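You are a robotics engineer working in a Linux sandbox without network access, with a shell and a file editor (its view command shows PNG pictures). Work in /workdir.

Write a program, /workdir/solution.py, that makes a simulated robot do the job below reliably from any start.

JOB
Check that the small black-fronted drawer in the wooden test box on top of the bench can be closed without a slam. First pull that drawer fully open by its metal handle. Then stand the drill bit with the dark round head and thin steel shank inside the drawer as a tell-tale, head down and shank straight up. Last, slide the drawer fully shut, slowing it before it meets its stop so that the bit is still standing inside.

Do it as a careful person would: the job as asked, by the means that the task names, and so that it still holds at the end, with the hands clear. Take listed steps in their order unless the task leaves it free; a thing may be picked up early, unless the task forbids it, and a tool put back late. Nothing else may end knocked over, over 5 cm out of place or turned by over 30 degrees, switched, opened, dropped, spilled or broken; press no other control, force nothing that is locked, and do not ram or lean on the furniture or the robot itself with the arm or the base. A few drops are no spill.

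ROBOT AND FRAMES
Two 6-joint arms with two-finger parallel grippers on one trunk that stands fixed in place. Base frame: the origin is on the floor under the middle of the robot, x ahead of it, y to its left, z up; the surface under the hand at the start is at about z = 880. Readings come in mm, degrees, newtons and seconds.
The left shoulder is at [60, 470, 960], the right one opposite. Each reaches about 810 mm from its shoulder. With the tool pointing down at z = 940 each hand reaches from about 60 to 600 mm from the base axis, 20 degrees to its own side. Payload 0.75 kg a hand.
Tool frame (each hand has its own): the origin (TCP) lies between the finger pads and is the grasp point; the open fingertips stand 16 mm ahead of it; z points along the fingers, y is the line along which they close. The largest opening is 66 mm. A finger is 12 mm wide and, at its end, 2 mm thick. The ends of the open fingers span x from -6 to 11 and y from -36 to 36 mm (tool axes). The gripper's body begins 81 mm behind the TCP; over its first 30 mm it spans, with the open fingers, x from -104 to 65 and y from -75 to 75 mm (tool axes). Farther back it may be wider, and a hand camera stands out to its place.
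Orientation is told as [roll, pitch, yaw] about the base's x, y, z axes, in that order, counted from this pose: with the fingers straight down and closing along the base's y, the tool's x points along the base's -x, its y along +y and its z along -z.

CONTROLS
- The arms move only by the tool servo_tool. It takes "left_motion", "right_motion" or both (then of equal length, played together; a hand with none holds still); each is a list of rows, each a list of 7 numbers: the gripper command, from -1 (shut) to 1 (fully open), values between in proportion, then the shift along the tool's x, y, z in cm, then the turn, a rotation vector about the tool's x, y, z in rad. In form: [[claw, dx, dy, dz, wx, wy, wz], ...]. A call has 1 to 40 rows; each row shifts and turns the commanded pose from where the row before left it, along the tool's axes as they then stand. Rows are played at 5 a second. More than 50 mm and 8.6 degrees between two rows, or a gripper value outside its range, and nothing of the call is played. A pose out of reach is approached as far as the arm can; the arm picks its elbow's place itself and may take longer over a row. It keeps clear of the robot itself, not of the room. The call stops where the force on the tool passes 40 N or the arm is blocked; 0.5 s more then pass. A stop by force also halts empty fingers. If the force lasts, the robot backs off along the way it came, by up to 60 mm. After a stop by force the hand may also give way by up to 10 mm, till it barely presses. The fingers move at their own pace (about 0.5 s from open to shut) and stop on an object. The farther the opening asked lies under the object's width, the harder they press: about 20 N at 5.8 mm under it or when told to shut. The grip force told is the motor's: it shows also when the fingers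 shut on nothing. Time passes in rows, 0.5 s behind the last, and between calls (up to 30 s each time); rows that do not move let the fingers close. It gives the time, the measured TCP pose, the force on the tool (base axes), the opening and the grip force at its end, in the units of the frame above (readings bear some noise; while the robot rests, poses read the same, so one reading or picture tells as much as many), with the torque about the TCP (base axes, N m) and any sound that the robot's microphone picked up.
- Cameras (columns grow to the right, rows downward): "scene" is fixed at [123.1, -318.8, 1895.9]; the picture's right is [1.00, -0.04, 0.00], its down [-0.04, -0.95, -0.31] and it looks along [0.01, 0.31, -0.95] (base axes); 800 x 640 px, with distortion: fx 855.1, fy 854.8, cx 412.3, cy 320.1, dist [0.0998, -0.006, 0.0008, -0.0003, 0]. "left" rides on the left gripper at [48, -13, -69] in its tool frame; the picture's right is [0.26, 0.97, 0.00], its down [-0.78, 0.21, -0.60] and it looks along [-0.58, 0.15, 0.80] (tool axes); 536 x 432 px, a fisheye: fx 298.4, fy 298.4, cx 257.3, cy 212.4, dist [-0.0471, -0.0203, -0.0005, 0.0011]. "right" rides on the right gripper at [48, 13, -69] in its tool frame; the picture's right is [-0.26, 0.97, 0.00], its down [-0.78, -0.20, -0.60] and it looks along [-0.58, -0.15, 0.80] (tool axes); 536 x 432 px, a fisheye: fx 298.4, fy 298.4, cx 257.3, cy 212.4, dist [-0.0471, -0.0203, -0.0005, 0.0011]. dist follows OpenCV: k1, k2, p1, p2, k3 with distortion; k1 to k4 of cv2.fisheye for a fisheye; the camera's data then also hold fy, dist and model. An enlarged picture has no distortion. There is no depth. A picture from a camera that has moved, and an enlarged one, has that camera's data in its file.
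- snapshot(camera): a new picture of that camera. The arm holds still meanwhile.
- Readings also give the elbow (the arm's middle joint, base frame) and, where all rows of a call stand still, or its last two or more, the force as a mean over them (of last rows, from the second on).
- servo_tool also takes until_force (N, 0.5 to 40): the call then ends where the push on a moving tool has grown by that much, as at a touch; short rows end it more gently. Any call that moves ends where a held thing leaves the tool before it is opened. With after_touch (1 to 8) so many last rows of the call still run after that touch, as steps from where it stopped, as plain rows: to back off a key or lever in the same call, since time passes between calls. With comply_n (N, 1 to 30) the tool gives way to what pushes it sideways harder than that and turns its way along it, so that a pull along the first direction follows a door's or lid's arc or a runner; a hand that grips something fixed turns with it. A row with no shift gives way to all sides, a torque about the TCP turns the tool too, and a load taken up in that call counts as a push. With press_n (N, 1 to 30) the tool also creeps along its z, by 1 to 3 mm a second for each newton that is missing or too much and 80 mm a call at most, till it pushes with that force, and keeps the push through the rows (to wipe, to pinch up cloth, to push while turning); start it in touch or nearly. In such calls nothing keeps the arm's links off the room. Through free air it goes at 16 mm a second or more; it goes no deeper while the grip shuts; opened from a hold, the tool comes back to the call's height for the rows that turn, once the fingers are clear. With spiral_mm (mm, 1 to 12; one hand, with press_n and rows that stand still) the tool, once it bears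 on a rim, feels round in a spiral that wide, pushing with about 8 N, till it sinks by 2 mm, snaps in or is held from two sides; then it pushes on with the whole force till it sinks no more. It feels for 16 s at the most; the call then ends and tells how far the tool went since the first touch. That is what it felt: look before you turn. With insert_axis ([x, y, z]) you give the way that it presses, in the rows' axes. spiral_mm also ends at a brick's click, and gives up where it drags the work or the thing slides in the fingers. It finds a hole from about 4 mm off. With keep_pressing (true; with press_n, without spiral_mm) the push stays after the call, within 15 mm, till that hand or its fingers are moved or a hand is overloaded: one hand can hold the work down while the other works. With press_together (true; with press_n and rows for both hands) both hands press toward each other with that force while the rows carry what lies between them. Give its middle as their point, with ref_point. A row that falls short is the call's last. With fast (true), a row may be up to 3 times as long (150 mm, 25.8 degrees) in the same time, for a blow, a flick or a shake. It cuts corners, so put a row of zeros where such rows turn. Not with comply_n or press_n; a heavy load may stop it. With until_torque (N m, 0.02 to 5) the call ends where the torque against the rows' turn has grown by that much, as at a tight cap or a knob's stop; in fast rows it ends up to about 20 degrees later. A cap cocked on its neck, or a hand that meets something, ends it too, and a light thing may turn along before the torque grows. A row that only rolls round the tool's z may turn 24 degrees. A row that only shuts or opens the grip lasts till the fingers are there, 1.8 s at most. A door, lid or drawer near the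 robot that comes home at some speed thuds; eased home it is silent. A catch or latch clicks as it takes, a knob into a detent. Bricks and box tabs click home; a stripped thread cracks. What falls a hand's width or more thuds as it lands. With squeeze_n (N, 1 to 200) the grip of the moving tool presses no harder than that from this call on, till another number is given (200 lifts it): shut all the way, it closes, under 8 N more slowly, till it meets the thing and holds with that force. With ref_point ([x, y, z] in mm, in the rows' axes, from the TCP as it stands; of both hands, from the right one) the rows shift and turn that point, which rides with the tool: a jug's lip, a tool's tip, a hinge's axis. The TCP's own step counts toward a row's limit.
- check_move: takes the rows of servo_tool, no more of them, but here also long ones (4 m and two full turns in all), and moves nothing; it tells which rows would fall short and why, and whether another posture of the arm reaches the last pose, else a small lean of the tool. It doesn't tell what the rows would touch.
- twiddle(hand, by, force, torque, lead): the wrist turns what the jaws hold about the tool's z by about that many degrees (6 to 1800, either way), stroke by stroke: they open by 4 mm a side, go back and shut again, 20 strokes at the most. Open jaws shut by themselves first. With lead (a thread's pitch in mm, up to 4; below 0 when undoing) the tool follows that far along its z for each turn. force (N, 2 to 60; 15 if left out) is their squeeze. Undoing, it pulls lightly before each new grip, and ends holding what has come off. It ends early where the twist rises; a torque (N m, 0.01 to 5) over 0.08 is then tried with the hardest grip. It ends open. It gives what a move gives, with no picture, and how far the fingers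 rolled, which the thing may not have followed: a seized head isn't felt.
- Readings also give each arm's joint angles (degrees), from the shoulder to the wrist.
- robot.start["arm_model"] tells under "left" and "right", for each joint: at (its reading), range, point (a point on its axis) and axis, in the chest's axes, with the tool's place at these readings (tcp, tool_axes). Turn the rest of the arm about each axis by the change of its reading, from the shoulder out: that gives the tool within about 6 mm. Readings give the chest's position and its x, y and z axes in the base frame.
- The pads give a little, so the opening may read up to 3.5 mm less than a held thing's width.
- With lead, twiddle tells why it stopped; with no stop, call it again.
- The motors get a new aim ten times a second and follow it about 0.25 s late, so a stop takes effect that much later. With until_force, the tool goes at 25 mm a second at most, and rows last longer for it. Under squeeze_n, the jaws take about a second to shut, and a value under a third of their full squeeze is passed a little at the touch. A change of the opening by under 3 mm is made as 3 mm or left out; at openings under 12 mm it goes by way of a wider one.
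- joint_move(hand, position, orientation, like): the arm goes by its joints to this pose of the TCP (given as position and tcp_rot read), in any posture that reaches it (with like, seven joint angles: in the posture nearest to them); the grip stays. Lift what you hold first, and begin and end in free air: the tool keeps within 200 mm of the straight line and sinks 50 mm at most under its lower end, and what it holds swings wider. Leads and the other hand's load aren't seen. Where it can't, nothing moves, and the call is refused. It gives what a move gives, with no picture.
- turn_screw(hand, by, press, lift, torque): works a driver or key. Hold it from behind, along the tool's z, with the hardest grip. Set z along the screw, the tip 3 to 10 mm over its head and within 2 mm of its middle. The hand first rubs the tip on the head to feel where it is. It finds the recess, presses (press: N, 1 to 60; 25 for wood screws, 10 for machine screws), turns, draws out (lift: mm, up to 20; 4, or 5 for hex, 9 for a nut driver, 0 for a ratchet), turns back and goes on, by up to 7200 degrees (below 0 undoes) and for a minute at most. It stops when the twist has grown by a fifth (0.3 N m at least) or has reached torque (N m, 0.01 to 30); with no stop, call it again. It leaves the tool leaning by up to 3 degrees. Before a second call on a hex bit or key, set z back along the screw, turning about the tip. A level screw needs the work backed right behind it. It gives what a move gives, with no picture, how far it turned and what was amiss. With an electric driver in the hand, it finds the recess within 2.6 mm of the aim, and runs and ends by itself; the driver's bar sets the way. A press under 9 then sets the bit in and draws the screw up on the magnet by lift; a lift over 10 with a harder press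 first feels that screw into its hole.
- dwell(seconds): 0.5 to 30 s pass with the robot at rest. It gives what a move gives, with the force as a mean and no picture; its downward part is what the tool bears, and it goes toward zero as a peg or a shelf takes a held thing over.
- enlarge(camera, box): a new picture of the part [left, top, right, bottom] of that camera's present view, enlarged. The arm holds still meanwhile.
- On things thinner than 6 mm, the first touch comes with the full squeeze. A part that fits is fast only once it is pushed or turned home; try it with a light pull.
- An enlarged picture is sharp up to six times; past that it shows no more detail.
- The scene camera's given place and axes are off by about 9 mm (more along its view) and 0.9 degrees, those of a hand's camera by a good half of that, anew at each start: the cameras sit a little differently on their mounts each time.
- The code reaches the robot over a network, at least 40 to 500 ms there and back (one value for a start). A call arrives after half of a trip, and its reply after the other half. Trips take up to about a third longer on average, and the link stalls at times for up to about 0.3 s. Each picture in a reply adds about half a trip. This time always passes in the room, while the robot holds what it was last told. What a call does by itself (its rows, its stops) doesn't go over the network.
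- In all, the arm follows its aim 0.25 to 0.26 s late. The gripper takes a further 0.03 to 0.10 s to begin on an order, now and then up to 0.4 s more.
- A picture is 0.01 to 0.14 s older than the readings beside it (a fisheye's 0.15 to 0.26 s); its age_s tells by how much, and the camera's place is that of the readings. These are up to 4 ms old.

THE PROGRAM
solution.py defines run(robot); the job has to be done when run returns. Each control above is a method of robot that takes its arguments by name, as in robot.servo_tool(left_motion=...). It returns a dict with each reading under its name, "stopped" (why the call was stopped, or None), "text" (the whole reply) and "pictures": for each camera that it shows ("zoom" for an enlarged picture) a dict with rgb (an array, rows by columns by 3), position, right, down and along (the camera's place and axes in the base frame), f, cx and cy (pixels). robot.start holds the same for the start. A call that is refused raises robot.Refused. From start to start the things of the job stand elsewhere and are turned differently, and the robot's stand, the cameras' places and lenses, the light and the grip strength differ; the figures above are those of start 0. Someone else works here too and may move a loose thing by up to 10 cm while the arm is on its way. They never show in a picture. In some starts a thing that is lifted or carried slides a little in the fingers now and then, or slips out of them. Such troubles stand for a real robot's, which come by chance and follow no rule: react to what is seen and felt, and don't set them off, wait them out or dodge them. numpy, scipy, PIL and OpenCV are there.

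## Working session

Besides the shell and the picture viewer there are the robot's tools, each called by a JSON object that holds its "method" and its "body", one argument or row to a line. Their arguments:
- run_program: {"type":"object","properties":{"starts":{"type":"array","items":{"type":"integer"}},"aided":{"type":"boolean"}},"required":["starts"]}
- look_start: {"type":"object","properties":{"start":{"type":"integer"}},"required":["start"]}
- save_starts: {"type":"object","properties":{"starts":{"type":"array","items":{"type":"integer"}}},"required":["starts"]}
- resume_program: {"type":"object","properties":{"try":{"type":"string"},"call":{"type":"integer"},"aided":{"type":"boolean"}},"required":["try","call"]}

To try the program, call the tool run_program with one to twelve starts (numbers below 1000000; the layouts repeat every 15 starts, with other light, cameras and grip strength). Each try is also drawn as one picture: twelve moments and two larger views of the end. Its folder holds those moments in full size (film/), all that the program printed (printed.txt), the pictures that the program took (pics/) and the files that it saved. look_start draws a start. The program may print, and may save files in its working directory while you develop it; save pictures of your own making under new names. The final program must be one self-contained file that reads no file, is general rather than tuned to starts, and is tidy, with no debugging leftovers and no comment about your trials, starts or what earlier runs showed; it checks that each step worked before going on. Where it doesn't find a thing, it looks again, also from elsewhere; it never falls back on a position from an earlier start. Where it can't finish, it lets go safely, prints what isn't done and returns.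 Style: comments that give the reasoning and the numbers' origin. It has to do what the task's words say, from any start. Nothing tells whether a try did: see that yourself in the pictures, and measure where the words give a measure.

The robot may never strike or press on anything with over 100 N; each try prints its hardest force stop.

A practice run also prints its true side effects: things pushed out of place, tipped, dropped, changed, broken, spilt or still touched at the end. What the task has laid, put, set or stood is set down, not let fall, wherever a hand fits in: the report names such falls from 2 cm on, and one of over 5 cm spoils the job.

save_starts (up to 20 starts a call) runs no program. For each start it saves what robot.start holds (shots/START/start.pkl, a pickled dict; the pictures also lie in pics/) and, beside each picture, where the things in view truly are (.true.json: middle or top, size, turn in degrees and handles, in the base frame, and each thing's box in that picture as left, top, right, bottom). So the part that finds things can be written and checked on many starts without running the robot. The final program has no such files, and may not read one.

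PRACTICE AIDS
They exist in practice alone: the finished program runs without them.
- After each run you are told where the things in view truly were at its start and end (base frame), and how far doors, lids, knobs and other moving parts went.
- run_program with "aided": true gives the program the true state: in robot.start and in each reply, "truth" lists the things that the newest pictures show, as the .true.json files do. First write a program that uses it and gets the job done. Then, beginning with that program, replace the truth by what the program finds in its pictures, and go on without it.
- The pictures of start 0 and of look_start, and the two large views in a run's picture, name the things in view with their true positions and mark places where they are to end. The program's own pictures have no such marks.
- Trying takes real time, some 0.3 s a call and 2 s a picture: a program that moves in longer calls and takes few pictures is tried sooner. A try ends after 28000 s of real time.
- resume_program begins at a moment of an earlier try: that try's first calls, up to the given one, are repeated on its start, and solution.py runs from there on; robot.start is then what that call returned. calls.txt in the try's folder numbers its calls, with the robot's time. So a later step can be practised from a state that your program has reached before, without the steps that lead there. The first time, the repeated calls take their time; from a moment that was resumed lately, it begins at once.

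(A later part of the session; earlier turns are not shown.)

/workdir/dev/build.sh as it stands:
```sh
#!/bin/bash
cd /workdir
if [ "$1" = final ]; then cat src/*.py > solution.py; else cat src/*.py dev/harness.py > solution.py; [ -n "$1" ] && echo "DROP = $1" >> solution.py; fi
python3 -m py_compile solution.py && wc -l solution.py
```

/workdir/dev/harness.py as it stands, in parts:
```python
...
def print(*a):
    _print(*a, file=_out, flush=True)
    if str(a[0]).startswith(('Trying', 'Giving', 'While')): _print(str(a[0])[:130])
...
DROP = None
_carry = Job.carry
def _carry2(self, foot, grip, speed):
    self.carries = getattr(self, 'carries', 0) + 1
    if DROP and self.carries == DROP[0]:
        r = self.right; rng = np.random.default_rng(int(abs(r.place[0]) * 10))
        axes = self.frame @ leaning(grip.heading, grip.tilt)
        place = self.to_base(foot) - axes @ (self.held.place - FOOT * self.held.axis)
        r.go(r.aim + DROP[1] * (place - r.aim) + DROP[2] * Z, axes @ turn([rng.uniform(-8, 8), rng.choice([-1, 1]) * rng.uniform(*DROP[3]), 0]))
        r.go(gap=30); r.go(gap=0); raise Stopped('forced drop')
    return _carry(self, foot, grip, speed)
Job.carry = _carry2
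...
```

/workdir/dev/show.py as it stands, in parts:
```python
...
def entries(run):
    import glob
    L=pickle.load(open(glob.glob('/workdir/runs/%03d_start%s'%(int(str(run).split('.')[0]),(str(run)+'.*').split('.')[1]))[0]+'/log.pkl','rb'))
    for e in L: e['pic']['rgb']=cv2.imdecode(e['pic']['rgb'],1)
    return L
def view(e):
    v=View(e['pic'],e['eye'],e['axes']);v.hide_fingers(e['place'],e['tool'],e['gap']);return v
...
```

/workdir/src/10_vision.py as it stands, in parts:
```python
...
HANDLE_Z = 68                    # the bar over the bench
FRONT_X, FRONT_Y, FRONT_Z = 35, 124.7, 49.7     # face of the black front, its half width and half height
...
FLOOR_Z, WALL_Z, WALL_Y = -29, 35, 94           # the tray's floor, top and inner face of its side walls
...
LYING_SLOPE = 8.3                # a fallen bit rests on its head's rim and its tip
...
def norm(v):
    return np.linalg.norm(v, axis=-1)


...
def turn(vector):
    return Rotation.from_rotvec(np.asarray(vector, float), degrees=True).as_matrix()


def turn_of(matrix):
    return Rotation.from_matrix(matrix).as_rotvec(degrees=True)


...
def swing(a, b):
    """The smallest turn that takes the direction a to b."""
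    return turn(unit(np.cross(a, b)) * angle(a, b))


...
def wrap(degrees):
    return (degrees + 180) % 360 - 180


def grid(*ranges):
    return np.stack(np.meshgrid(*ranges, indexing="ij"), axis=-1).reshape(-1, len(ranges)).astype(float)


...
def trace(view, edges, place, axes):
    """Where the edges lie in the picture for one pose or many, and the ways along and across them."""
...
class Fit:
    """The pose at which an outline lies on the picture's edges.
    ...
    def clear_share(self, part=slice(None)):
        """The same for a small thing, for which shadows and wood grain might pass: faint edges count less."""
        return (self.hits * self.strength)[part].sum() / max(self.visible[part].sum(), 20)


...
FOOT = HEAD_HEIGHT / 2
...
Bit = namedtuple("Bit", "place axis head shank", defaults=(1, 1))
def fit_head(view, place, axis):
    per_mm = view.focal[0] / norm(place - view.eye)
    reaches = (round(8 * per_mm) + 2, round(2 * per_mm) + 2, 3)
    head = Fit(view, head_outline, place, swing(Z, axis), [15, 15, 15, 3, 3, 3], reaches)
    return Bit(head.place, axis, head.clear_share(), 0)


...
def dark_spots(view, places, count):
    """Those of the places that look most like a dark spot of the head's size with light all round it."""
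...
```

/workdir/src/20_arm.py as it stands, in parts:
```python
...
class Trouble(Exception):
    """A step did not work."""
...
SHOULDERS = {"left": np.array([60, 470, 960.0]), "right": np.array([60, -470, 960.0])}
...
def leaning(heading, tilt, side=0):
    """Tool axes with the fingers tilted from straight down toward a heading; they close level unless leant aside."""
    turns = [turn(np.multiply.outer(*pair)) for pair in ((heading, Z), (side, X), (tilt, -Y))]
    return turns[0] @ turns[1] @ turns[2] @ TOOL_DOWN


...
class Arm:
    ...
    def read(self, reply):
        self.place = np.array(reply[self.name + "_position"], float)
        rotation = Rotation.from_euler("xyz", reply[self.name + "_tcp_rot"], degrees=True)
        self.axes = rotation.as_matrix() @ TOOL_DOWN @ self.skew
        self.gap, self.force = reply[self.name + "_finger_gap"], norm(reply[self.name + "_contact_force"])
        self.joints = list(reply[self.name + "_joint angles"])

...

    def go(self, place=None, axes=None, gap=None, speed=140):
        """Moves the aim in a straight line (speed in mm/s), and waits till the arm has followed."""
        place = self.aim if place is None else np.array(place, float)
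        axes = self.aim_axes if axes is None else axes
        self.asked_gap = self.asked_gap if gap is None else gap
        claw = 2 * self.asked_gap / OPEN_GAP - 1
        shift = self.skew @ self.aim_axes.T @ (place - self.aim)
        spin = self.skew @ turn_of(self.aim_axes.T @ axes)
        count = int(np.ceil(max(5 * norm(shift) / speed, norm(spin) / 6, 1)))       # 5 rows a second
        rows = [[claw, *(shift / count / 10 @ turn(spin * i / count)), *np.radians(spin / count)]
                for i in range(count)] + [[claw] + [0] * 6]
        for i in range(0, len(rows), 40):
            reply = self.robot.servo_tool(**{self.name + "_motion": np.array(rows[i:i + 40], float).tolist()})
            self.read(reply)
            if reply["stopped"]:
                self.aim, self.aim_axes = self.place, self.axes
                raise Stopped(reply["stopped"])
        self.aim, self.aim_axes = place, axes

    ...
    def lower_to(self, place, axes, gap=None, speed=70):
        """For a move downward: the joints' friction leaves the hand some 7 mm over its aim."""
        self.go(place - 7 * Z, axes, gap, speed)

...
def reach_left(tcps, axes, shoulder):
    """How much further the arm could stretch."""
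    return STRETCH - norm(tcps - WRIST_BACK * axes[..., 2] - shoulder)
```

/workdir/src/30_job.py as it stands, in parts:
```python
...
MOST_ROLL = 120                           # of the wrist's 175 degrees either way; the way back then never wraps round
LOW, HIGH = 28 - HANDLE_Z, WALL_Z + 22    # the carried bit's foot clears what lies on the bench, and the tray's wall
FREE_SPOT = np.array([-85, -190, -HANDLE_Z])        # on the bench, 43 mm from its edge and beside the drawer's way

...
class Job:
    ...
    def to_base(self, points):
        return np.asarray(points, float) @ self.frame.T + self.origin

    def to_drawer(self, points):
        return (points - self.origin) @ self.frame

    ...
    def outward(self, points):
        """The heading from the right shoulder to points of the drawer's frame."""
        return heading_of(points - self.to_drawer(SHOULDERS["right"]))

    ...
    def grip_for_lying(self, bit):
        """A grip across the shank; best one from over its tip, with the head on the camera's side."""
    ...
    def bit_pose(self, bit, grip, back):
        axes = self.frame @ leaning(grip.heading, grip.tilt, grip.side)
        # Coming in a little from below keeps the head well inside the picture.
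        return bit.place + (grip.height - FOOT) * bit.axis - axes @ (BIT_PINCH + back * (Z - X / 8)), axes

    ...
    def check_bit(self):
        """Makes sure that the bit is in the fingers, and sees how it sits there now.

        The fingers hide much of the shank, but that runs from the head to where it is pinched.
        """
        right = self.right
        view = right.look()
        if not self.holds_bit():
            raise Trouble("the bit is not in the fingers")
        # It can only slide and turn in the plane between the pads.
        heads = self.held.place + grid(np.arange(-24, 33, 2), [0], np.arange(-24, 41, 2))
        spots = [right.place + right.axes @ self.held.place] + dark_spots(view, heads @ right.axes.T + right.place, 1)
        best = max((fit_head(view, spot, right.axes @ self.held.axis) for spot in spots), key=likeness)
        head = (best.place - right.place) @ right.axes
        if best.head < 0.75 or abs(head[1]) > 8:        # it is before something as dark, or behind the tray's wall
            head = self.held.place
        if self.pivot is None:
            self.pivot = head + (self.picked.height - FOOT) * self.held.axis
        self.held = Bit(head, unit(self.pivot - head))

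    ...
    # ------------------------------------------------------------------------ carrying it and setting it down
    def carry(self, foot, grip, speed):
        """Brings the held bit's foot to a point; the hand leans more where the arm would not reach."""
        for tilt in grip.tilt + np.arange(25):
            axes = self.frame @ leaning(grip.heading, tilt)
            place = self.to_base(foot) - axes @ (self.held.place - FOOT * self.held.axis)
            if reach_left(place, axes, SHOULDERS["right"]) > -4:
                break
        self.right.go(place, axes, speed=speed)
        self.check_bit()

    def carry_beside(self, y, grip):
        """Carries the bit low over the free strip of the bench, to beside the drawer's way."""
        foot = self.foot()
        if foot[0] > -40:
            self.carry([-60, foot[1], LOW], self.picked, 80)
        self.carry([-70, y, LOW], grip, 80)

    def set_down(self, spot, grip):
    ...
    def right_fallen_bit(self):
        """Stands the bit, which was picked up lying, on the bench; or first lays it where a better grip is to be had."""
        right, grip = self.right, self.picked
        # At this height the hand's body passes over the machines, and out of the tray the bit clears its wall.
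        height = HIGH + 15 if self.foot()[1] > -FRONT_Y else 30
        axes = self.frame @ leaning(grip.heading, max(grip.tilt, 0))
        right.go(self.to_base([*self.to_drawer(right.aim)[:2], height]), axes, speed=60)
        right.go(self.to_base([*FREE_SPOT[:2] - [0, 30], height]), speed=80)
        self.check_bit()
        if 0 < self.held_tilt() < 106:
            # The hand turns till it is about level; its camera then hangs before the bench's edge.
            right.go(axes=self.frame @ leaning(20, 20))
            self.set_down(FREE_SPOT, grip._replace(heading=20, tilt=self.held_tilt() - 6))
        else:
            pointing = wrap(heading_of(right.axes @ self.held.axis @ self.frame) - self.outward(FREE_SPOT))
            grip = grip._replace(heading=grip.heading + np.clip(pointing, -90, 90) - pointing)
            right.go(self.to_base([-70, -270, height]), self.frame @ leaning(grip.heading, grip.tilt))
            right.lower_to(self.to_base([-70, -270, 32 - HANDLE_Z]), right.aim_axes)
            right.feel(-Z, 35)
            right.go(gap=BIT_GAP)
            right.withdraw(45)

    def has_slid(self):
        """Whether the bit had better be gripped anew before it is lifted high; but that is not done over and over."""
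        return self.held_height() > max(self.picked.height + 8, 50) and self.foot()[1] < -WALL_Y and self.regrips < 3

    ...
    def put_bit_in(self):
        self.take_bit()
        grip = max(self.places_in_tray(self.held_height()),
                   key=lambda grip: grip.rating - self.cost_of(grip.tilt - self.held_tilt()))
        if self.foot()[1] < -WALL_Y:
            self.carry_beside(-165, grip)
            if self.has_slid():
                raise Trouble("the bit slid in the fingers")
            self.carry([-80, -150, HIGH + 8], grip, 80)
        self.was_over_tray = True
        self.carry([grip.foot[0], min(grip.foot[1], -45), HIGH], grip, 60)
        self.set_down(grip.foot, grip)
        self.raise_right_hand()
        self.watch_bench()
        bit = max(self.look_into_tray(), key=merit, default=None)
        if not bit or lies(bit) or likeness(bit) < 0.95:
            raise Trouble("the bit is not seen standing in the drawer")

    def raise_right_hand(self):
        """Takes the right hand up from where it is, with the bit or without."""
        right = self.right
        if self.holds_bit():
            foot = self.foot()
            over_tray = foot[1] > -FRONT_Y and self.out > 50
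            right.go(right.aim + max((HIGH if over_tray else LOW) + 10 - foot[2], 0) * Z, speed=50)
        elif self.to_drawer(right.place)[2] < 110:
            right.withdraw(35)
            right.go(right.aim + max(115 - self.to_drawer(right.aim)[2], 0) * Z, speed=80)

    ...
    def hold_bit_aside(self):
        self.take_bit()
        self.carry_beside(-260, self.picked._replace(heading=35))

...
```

View /workdir/runs/023_start109/film.png

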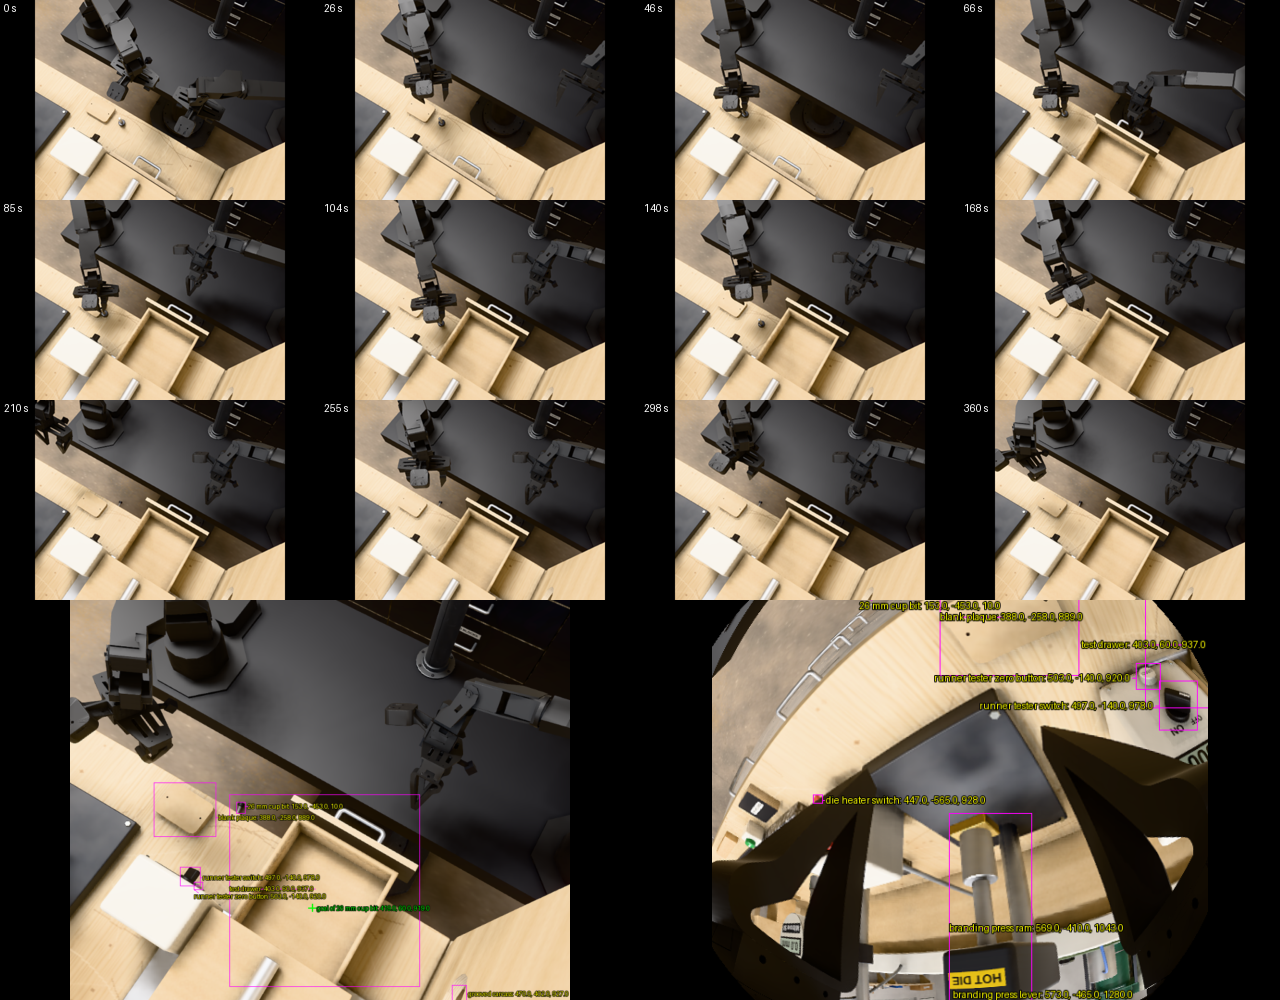

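```bash
cd /workdir && grep -n "" runs/023_start109/trace.txt | sed -n '28,37p' | cut -c1-170; cat dev/show.py; python3 dev/show.py 3 0.8 023.109:20,22,24,26,54,56
```

```text
28: 19 R bring<pick_bit           t39 p[ 392.2 -111.1  921.9] lag[ 5.1  1.3 -1.7] r0.4 F[-12 -11   1] g32.0 f0
29: 20   bit err[ 2.2  6.9 -0.5] ax[ 2.5  1.8 57.2] head 0.94 shank 0.83 ([391.0, -118.0, 914.0], 0)
30: 20   bit err[ 2.5  7.1 -0.7] ax[ 2.8  2.1 57.2] head 0.94 shank 0.80 ([391.0, -118.0, 914.0], 0)
31: 21 R pick_bit<take_bit        t41 p[ 393.2 -110.1  922.7] lag[ 4.1  0.3 -2.5] r0.4 F[-6 -7  1] g8.6 f27
32:held [19.2 -0.3 31.9] 30.5 H36 foot [ -71.6 -179.4  -74.7] share 0.95 [392.0, -118.0, 915.0] 1
33: 23 R pick_bit<take_bit        t44 p[ 394.2 -111.4  945.4] lag[ 3.1  1.6 14.8] r1.8 F[ -2   0 -10] g8.6 f28
34:held [19.2 -0.3 31.9] 30.5 H36 foot [ -71.6 -181.5  -44.9] share 0.97 [392.0, -119.0, 938.0] 2
35: 25 R carry<_carry2            t46 p[ 396.5 -186.5  948.4] lag[ 0.  -4.4  1.7] r0.6 F[10 12  4] g8.8 f27
36:held [19.2 -0.3 31.9] 30.5 H36 foot [ -68.7 -255.2  -42.3] share 0.71 [395.0, -193.0, 915.0] 2
37: 27 L grip_handle<move_drawer  t51 p[ 393.7   45.1 1023.7] lag[ 2.3  0.6 -0.2] r0.3 F[-8 18 -6] g66.1 f0
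import sys; sys.path.insert(0,'/workdir/dev')
from geo import *
exec(open('/workdir/src/10_vision.py').read())
def entries(run):
    import glob
    L=pickle.load(open(glob.glob('/workdir/runs/%03d_start%s'%(int(str(run).split('.')[0]),(str(run)+'.*').split('.')[1]))[0]+'/log.pkl','rb'))
    for e in L: e['pic']['rgb']=cv2.imdecode(e['pic']['rgb'],1)
    return L
def view(e):
    v=View(e['pic'],e['eye'],e['axes']);v.hide_fingers(e['place'],e['tool'],e['gap']);return v
def draw_e(e,s=1.5,crop=None,fits=None):
    v=view(e);img=cv2.resize(bright(e['pic']['rgb'],.7),None,fx=s,fy=s,interpolation=cv2.INTER_CUBIC)
    for k,p,a,E,h,vis in (fits or e['fits']):
        u=v.pixel(E[:,:3]@a.T+p)
        for q,hh,vv in zip((u+.5)*s-.5,h,vis): cv2.circle(img,tuple(np.round(q).astype(int).tolist()),1,(0,255,0) if hh else (255,0,0) if vv else (0,0,255),-1)
    if crop: img=img[int(crop[1]*s):int(crop[3]*s),int(crop[0]*s):int(crop[2]*s)]
    return img
if __name__=='__main__':
    cols=int(sys.argv[1]);s=float(sys.argv[2]);crop=None;ims=[];lab=[]
    for a in sys.argv[3:]:
        if a[0]=='c': crop=[int(x) for x in a[1:].split(',')];continue
        run,ns=a.split(':');L={e['n']:e for e in entries(run)}
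        for n in ns.split(','): ims.append(draw_e(L[int(n)],s,crop));lab.append(run+':'+n)
    mont(ims,cols,'/workdir/view/a.png',1,lab)
```

View /workdir/view/a.png

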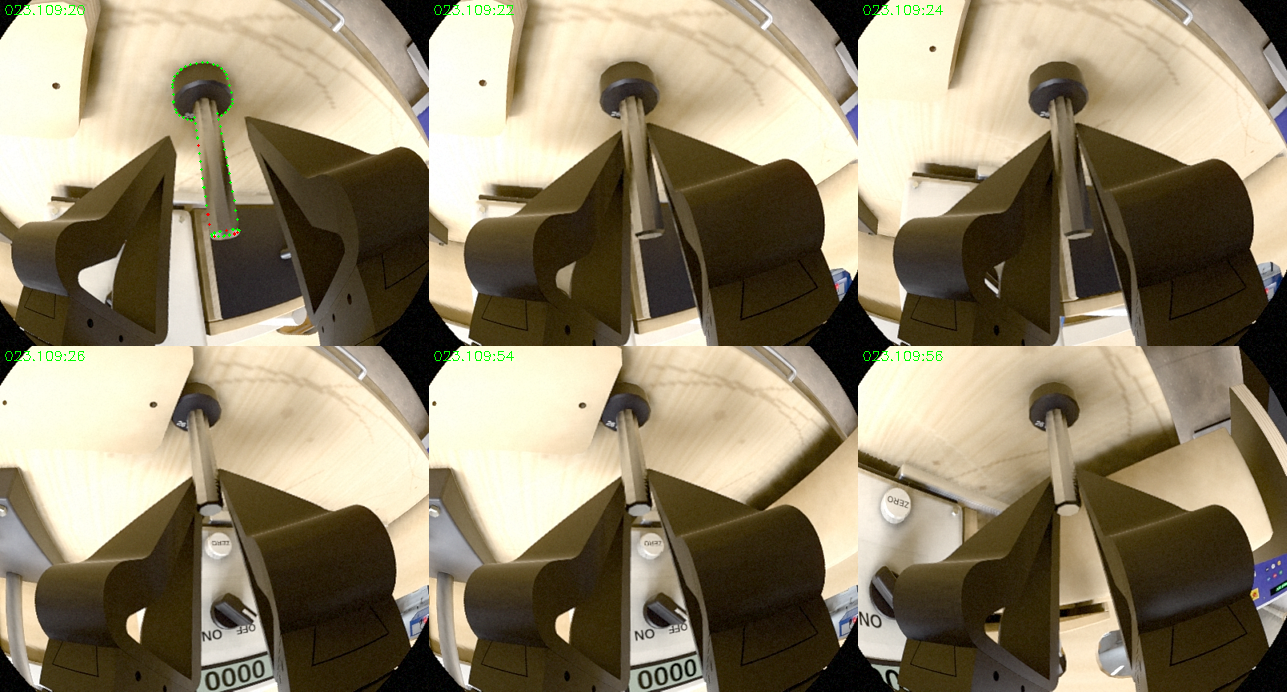

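```bash
cd /workdir && cat > dev/th.py <<'E'
import sys,re,glob; sys.path.insert(0,'/workdir/dev')
from show import *
for d in sorted(sum((glob.glob('/workdir/runs/%s*'%a) for a in sys.argv[1:]),[])):
    run,st=re.search(r'(\d+)_start(\d+)',d).groups()
    L=[e for e in entries(run+'.'+st) if e['who'].startswith('check_bit') and 4<e['gap']<13]
    H=[(np.array(m[1].split(),float),float(m[2]),float(m[3])) for m in re.finditer(r'held \[(.*?)\] (\S+) H(\d+)',open(d+'/trace.txt').read())]
    if len(L)!=len(H): print(d,len(L),len(H)); continue
    o=[]
    for i in range(1,len(L)):
        e=L[i]
        if 'pick_bit' in e['who'] and 'pick_bit' not in L[i-1]['who']: continue
        v=view(e);p,A=e['place'],e['tool'];old,t,_=H[i-1];ax=-np.array([np.sin(np.radians(t)),0,np.cos(np.radians(t))])
        heads=old+grid(np.arange(-24,33,2),[0],np.arange(-24,41,2))
        spots=[p+A@old]+dark_spots(v,heads@A.T+p,1)
        b=max((fit_head(v,s,A@ax) for s in spots),key=likeness)
        s0=Fit(v,head_outline,p+A@old,swing(Z,A@ax),[1]*6,()).clear_share()
        dl=(b.place-p)@A-old
        if b.head<.85 or norm(dl)>3: o.append('n%d new%.2f old%.2f d%s'%(e['n'],b.head,s0,np.round(dl).astype(int).tolist()))
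    print(run,st,'; '.join(o))
E
python3 dev/th.py 019 022 023
```

```text
019 1 n52 new0.77 old0.77 d[0, 0, 0]; n75 new0.52 old0.21 d[-26, -5, 78]
019 10 n52 new0.82 old0.80 d[0, 0, 1]
019 11 n69 new0.83 old0.71 d[1, 0, -1]
019 12 n48 new0.92 old0.00 d[22, -1, 39]; n87 new0.89 old0.07 d[9, 0, 20]; n99 new0.84 old0.84 d[0, 0, 0]; n121 new0.81 old0.77 d[0, 0, 0]; n129 new1.00 old0.30 d[2, 0, 3]
019 13 n53 new0.99 old0.32 d[1, 0, 3]
019 14 n54 new1.00 old0.26 d[2, 0, 3]; n58 new0.84 old0.84 d[0, 0, 0]
019 6 n54 new1.00 old0.19 d[-5, 0, -1]
019 8 n61 new0.98 old0.25 d[3, 0, 7]
019 9 n49 new0.64 old0.64 d[0, 0, 0]
022 16 n55 new0.76 old0.72 d[0, 0, 2]
022 17 n23 new0.80 old0.80 d[0, 0, -1]; n59 new1.00 old0.35 d[2, 0, -3]; n75 new0.21 old0.18 d[1, -1, -11]
022 18 n76 new0.15 old0.00 d[4, 1, -1]
022 19 
022 20 
022 22 n58 new1.00 old0.28 d[2, 0, 3]
023 101 
023 102 n55 new1.00 old0.22 d[2, 0, 3]
023 103 
023 104 n53 new1.00 old0.00 d[13, 0, 27]; n87 new0.97 old0.01 d[-16, 0, -25]
023 105 
023 106 
023 107 n31 new0.76 old0.76 d[0, 0, -1]; n80 new0.84 old0.84 d[0, 0, 0]
023 108 n54 new0.98 old0.00 d[18, 0, 28]; n83 new0.95 old0.03 d[-10, 0, -25]; n106 new0.73 old0.36 d[2, -1, -1]
023 109 n26 new0.68 old0.02 d[10, 0, 23]; n54 new0.73 old0.05 d[10, 0, 23]; n56 new0.96 old0.07 d[10, 0, 23]; n93 new0.94 old0.05 d[-12, 0, -23]
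023 110 
023 111 
023 112 n71 new0.40 old0.40 d[0, 0, 0]
```

```bash
cd /workdir && python3 - <<'E'
def rep(a,b):
    global s
    assert s.count(a)==1,(s.count(a),a)
    s=s.replace(a,b)
p='src/20_arm.py'; s=open(p).read()
rep('''    def go(self, place=None, axes=None, gap=None, speed=140):
        """Moves the aim in a straight line (speed in mm/s), and waits till the arm has followed."""
''','''    def go(self, place=None, axes=None, gap=None, speed=140, via=()):
        """Moves the aim in straight lines (speed in mm/s), by way of the poses via, and waits till the arm has followed."""
''')
rep('''        shift = self.skew @ self.aim_axes.T @ (place - self.aim)
        spin = self.skew @ turn_of(self.aim_axes.T @ axes)
        count = int(np.ceil(max(5 * norm(shift) / speed, norm(spin) / 6, 1)))       # 5 rows a second
        rows = [[claw, *(shift / count / 10 @ turn(spin * i / count)), *np.radians(spin / count)]
                for i in range(count)] + [[claw] + [0] * 6]
''','''        poses, rows = [(self.aim, self.aim_axes), *via, (place, axes)], []
        for (start, start_axes), (end, end_axes) in zip(poses, poses[1:]):
            shift = self.skew @ start_axes.T @ (end - start)
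            spin = self.skew @ turn_of(start_axes.T @ end_axes)
            count = int(np.ceil(max(5 * norm(shift) / speed, norm(spin) / 6, 1)))       # 5 rows a second
            rows += [[claw, *(shift / count / 10 @ turn(spin * i / count)), *np.radians(spin / count)] for i in range(count)]
        rows.append([claw] + [0] * 6)
''')
open(p,'w').write(s)
p='src/30_job.py'; s=open(p).read()
rep('''LOW, HIGH = 28 - HANDLE_Z, WALL_Z + 22    # the carried bit's foot clears what lies on the bench, and the tray's wall
''','''LOW, HIGH = 28 - HANDLE_Z, WALL_Z + 38    # the carried bit's foot clears what lies on the bench, and the tray's wall
''')
rep('''        if best.head < 0.75 or abs(head[1]) > 8:        # it is before something as dark, or behind the tray's wall
''','''        if best.head < 0.6 or abs(head[1]) > 8 or norm(head - self.held.place) > 55:
            # It is before something as dark, or behind the tray's wall.
''')
rep('''    def carry(self, foot, grip, speed):
        """Brings the held bit's foot to a point; the hand leans more where the arm would not reach."""
        for tilt in grip.tilt + np.arange(25):
            axes = self.frame @ leaning(grip.heading, tilt)
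            place = self.to_base(foot) - axes @ (self.held.place - FOOT * self.held.axis)
            if reach_left(place, axes, SHOULDERS["right"]) > -4:
                break
        self.right.go(place, axes, speed=speed)
        self.check_bit()

    def carry_beside(self, y, grip):
        """Carries the bit low over the free strip of the bench, to beside the drawer's way."""
        foot = self.foot()
        if foot[0] > -40:
            self.carry([-60, foot[1], LOW], self.picked, 80)
        self.carry([-70, y, LOW], grip, 80)
''','''    def carrying_pose(self, foot, grip):
        """The pose that puts the held bit's foot at a point; the hand leans more where the arm would not reach."""
        for tilt in grip.tilt + np.arange(25):
            axes = self.frame @ leaning(grip.heading, tilt)
            place = self.to_base(foot) - axes @ (self.held.place - FOOT * self.held.axis)
            if reach_left(place, axes, SHOULDERS["right"]) > -4:
                break
        return place, axes

    def carry(self, foot, grip, speed, via=()):
        self.right.go(*self.carrying_pose(foot, grip), speed=speed, via=[self.carrying_pose(point, grip) for point in via])
        self.check_bit()

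    def carry_beside(self, y, grip):
        """Carries the bit low over the free strip of the bench, to beside the drawer's way."""
        foot = self.foot()
        if foot[0] > -40:
            self.carry([-60, foot[1], LOW], self.picked, 80)
        self.carry([-60, y, LOW], grip, 80)
''')
rep('''        height = HIGH + 15 if self.foot()[1] > -FRONT_Y else 30
        axes = self.frame @ leaning(grip.heading, max(grip.tilt, 0))
        right.go(self.to_base([*self.to_drawer(right.aim)[:2], height]), axes, speed=60)
        right.go(self.to_base([*FREE_SPOT[:2] - [0, 30], height]), speed=80)
''','''        height = HIGH if self.foot()[1] > -FRONT_Y else 30
        axes = self.frame @ leaning(grip.heading, max(grip.tilt, 0))
        right.go(self.to_base([*self.to_drawer(right.aim)[:2], height]), axes, speed=60)
        right.go(self.to_base([-70, -220, height]), speed=80)
''')
rep('''            right.go(self.to_base([-70, -270, height]), self.frame @ leaning(grip.heading, grip.tilt))
            right.lower_to(self.to_base([-70, -270, 32 - HANDLE_Z]), right.aim_axes)
''','''            right.go(axes=self.frame @ leaning(grip.heading, grip.tilt))
            right.lower_to(self.to_base([-70, -220, 32 - HANDLE_Z]), right.aim_axes)
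''')
rep('''        if self.foot()[1] < -WALL_Y:
            self.carry_beside(-165, grip)
            if self.has_slid():
                raise Trouble("the bit slid in the fingers")
            self.carry([-80, -150, HIGH + 8], grip, 80)
        self.was_over_tray = True
        self.carry([grip.foot[0], min(grip.foot[1], -45), HIGH], grip, 60)
''','''        over_wall = []
        if self.foot()[1] < -WALL_Y:
            self.carry_beside(-160, grip)
            if self.has_slid():
                raise Trouble("the bit slid in the fingers")
            # High over the bench a fall would do the most harm, so this stretch is short and has no halt.
            over_wall = [[-60, -150, HIGH], [-60, -70, HIGH]]
        self.was_over_tray = True
        self.carry([grip.foot[0], min(grip.foot[1], -45), WALL_Z + 20], grip, 130, via=over_wall)
''')
rep('''max((HIGH if over_tray else LOW) + 10 - foot[2], 0)''','''max((HIGH if over_tray else LOW + 10) - foot[2], 0)''')
rep('''self.carry_beside(-260, self.picked._replace(heading=35))''','''self.carry_beside(-195, self.picked._replace(heading=55))''')
open(p,'w').write(s)
p='dev/harness.py'; s=open(p).read()
rep('def _carry2(self, foot, grip, speed):','def _carry2(self, foot, grip, speed, via=()):')
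rep('''        r.go(r.aim + DROP[1]''','''        if via: r.go(*self.carrying_pose(via[1], grip), via=[self.carrying_pose(via[0], grip)])
        r.go(r.aim + DROP[1]''')
rep('return _carry(self, foot, grip, speed)','return _carry(self, foot, grip, speed, via)')
open(p,'w').write(s)
E
dev/build.sh; cat dev/plan.py
```

```text
1273 solution.py
import sys,time; sys.path.insert(0,'/workdir/dev')
from geo import *
import glob
for f in sorted(glob.glob('/workdir/src/*.py')): exec(open(f).read())
np.set_printoptions(suppress=True,precision=1,linewidth=200)
for s in range(15):
    T=truth(s);H=np.array(T['test drawer']['handles'][0]);B=np.array(T['26 mm cup bit']['centre'])
    j=Job.__new__(Job);j.origin=j.shut=H;j.frame=np.eye(3);j.handle=H-(220*X if (B-H)[1]<-248 else 0);j.failed_spots=[];t0=time.time()
    a=j.grip_for_standing(Bit(B,Z));t1=time.time()
    b=max(j.places_in_tray(a.height), key=lambda grip: grip.rating - j.cost_of(grip.tilt - a.tilt))
    w=lambda g:STRETCH-reach_left(g.foot+g.height*Z-leaning(g.heading,g.tilt)@BIT_PINCH+H,leaning(g.heading,g.tilt),SHOULDERS['right'])
    print(s,H[:2],'pick r%.1f %s h%d t%d H%d room%.1f s%d'%a,'w%.0f'%w(a),' place r%.1f %s h%d t%d H%d room%.1f s%d'%b,'w%.0f'%w(b),'%.1fs'%(t1-t0))
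```

```bash
cd /workdir && cat > dev/plan2.py <<'E'
import sys,time; sys.path.insert(0,'/workdir/dev')
from geo import *
import glob
for f in sorted(glob.glob('/workdir/src/*.py')): exec(open(f).read())
np.set_printoptions(suppress=True,precision=1,linewidth=200)
def job(H):
    j=Job.__new__(Job);j.origin=j.shut=H;j.frame=np.eye(3);j.handle=H-220*X;j.failed_spots=[];return j
if sys.argv[1]=='bench':
  for H in ([368,160,948],[468,160,948],[468,60,948],[368,60,948]):
    j=job(np.array(H,float));o=[]
    for rel in range(-90,91,30):
        h=rel+j.outward(FREE_SPOT);ax=turn(h*Z)@turn(LYING_SLOPE*Y)@X
        g=j.grip_for_lying(Bit(j.to_base([-70,-220,-68+5+6])-39*ax,ax));o.append('%d: t%d s%d r%d%s'%(rel,g.tilt,g.side,g.room,'F' if abs(wrap(g.heading-h))>90 else ''))
    print(H,' | '.join(o))
else:
  for H in ([368,160,948],[468,160,948],[468,60,948]):
    j=job(np.array(H,float));print(H)
    for y in (-60,-30,0,30,60):
      o=[]
      for x in (-135,-95,-55,-15):
        r=[]
        for h in range(0,360,45):
          ax=turn(h*Z)@turn(LYING_SLOPE*Y)@X
          g=j.grip_for_lying(Bit(j.to_base([x,y,-29+11])-28*ax,ax));r.append('%3d'%g.room+('*' if reach_left(*j.bit_pose(Bit(j.to_base([x,y,-29+11])-28*ax,ax),g,0),SHOULDERS['right'])<-15 else ' '))
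        o.append(''.join(r))
      print('%4d'%y,'|'.join(o))
E
python3 dev/plan2.py bench; python3 dev/plan2.py tray
```

```text
[368, 160, 948] -90: t0 s20 r16 | -60: t20 s0 r27 | -30: t30 s0 r48 | 0: t40 s0 r50 | 30: t0 s-10 r7 | 60: t0 s-10 r12 | 90: t0 s0 r17
[468, 160, 948] -90: t0 s10 r16 | -60: t20 s0 r29 | -30: t25 s0 r40 | 0: t40 s0 r57 | 30: t0 s-10 r7 | 60: t0 s-10 r10 | 90: t0 s-10 r18
[468, 60, 948] -90: t0 s20 r28 | -60: t0 s0 r25F | -30: t25 s0 r34 | 0: t0 s0 r7 | 30: t0 s-10 r7 | 60: t0 s-10 r14 | 90: t-5 s0 r9
[368, 60, 948] -90: t0 s20 r29 | -60: t20 s0 r29 | -30: t30 s0 r44 | 0: t0 s0 r9 | 30: t0 s-10 r7 | 60: t0 s-10 r7 | 90: t0 s-10 r23
[368, 160, 948]
 -60  -8  -9  -8 -14 -12 -13  -8 -11 | -8 -10  -6 -11  -8 -11  -8  -9 | -8  -9  -6  -9 -10 -11  -8 -10 |-10  -9 -11 -10 -10 -11  -8 -11 
 -30  -5 -14  -8 -12 -12 -14  -7  -9 | -4  -7  -8  -9  -3  -9  -4 -10 | -5  -7  -8  -9  -5 -10  -5 -12 | -6 -10  -9 -14* -5 -11  -5 -16*
   0 -14 -14  -8 -14 -14 -14  -8 -10 |-14  -9 -11 -11 -13  -8  -8  -8 |-11* -5  -8 -11*-13* -5  -8 -16 | -8*-11 -11 -17* -8* -5 -10 -19*
  30 -14*-15 -14 -14 -14*-14  -4 -11 |-14*-10 -12  -7*-13*-15  -8 -10*|-11* -7  -1* -7*-13* -9  -3 -10*| 14* -7* -2*-12*  0* -9  -3 -13*
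  60 -14*-15 -15 -14*-13*-13 -15 -11*|-14*-10*-12*  0*-13*-14 -12   5*|-11*  0*  1*  0*-13*  4   0  -9*| -5* -6* -2*-19* -5*  5* -2*-21*
[468, 160, 948]
 -60 -10 -14  -9 -12 -12 -13  -8 -10 |-13  -9  -8 -10 -12 -13  -8 -11 |-11  -9  -8  -9*-10 -11  -9 -13*| -9  -9  -8 -10* -9 -11  -9 -11*
 -30 -14 -14 -14 -13 -13 -14 -10 -11 |-14 -11 -12  -9*-13 -12 -10 -11*|-11*-11 -11 -10*-12 -11 -10 -10*| -6*-11*-11*-14* -6*-11 -10 -16*
   0 -14*-15 -15 -14*-13*-14 -14 -11*|-14*-11 -12 -11*-13*-15 -12  -8*|-11*-11*-11*-11*-12*-10 -10  -8*| -8*-11*-11*-11* -8*-10*-10* -9*
  30 -14*-15 -15 -14*-15*-13 -15 -11*|-14*-10*-12* -7*-15*-14 -12 -10*|-11* -7* -2* -5*-12* -9* -3* -9*| 14* -7* -2* -6*  0* -9* -3* -7*
  60 -14*-15*-15*-14*-15*-13*-15*-11*|-14*-10*-12*  0*-15*-14*-12*  5*|-11*  0*  1*  0*-12*  4*  0*  0*| -5* -6* -2* -6* -5*  5* -2*-13*
[468, 60, 948]
 -60 -11 -10 -12 -13  -8 -14  -8  -8 | -8  -9   1  -9  -9 -10  -5  -8 | -8  -9   0  -9  -9 -11  -8  -8 | -9  -9  -3  -9  -9 -10  -8 -10 
 -30   3  -1  -7 -13  -8 -13  -7  -8 |  3   1   0   1  -2  -8   2  -8 |  5   5  -6   1   5  -3   0  -9 |  1   7  -6   2   1  -1  -4  -9 
   0   0  -7  -4 -14 -12 -13  -7  -3 |  2   3  -1 -12   0  -3  -5  -3 |  0   7   2   1   0   7  -3   2 |  0  12   0   3*  0  15  -7   2*
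  30   0 -14  -4 -14 -13 -13  -3 -11 |  2   3   1  -2 -12  -2   0   0 |  7   6  10  10*  5   0   3   8*| 14  10   0   8*  7   7   1   4*
  60 -14 -14  -9 -14 -13 -14  -4 -11 |-14  -4  -8   0*-13  -8   1   5*|-11   0   6   0* -9   9  14   6*| -5* -2* -2  -3* -5* 12  -2   0*
```

```bash
cd /workdir && python3 - <<'E'
def rep(a,b):
    global s
    assert s.count(a)==1,(s.count(a),a)
    s=s.replace(a,b)
p='src/30_job.py'; s=open(p).read()
rep('''        self.carry([grip.foot[0], min(grip.foot[1], -45), WALL_Z + 20], grip, 130, via=over_wall)
''','''        self.carry(grip.foot + 45 * Z, grip, 130, via=over_wall)
''')
open(p,'w').write(s)
E
dev/build.sh
```

```text
1273 solution.py
```

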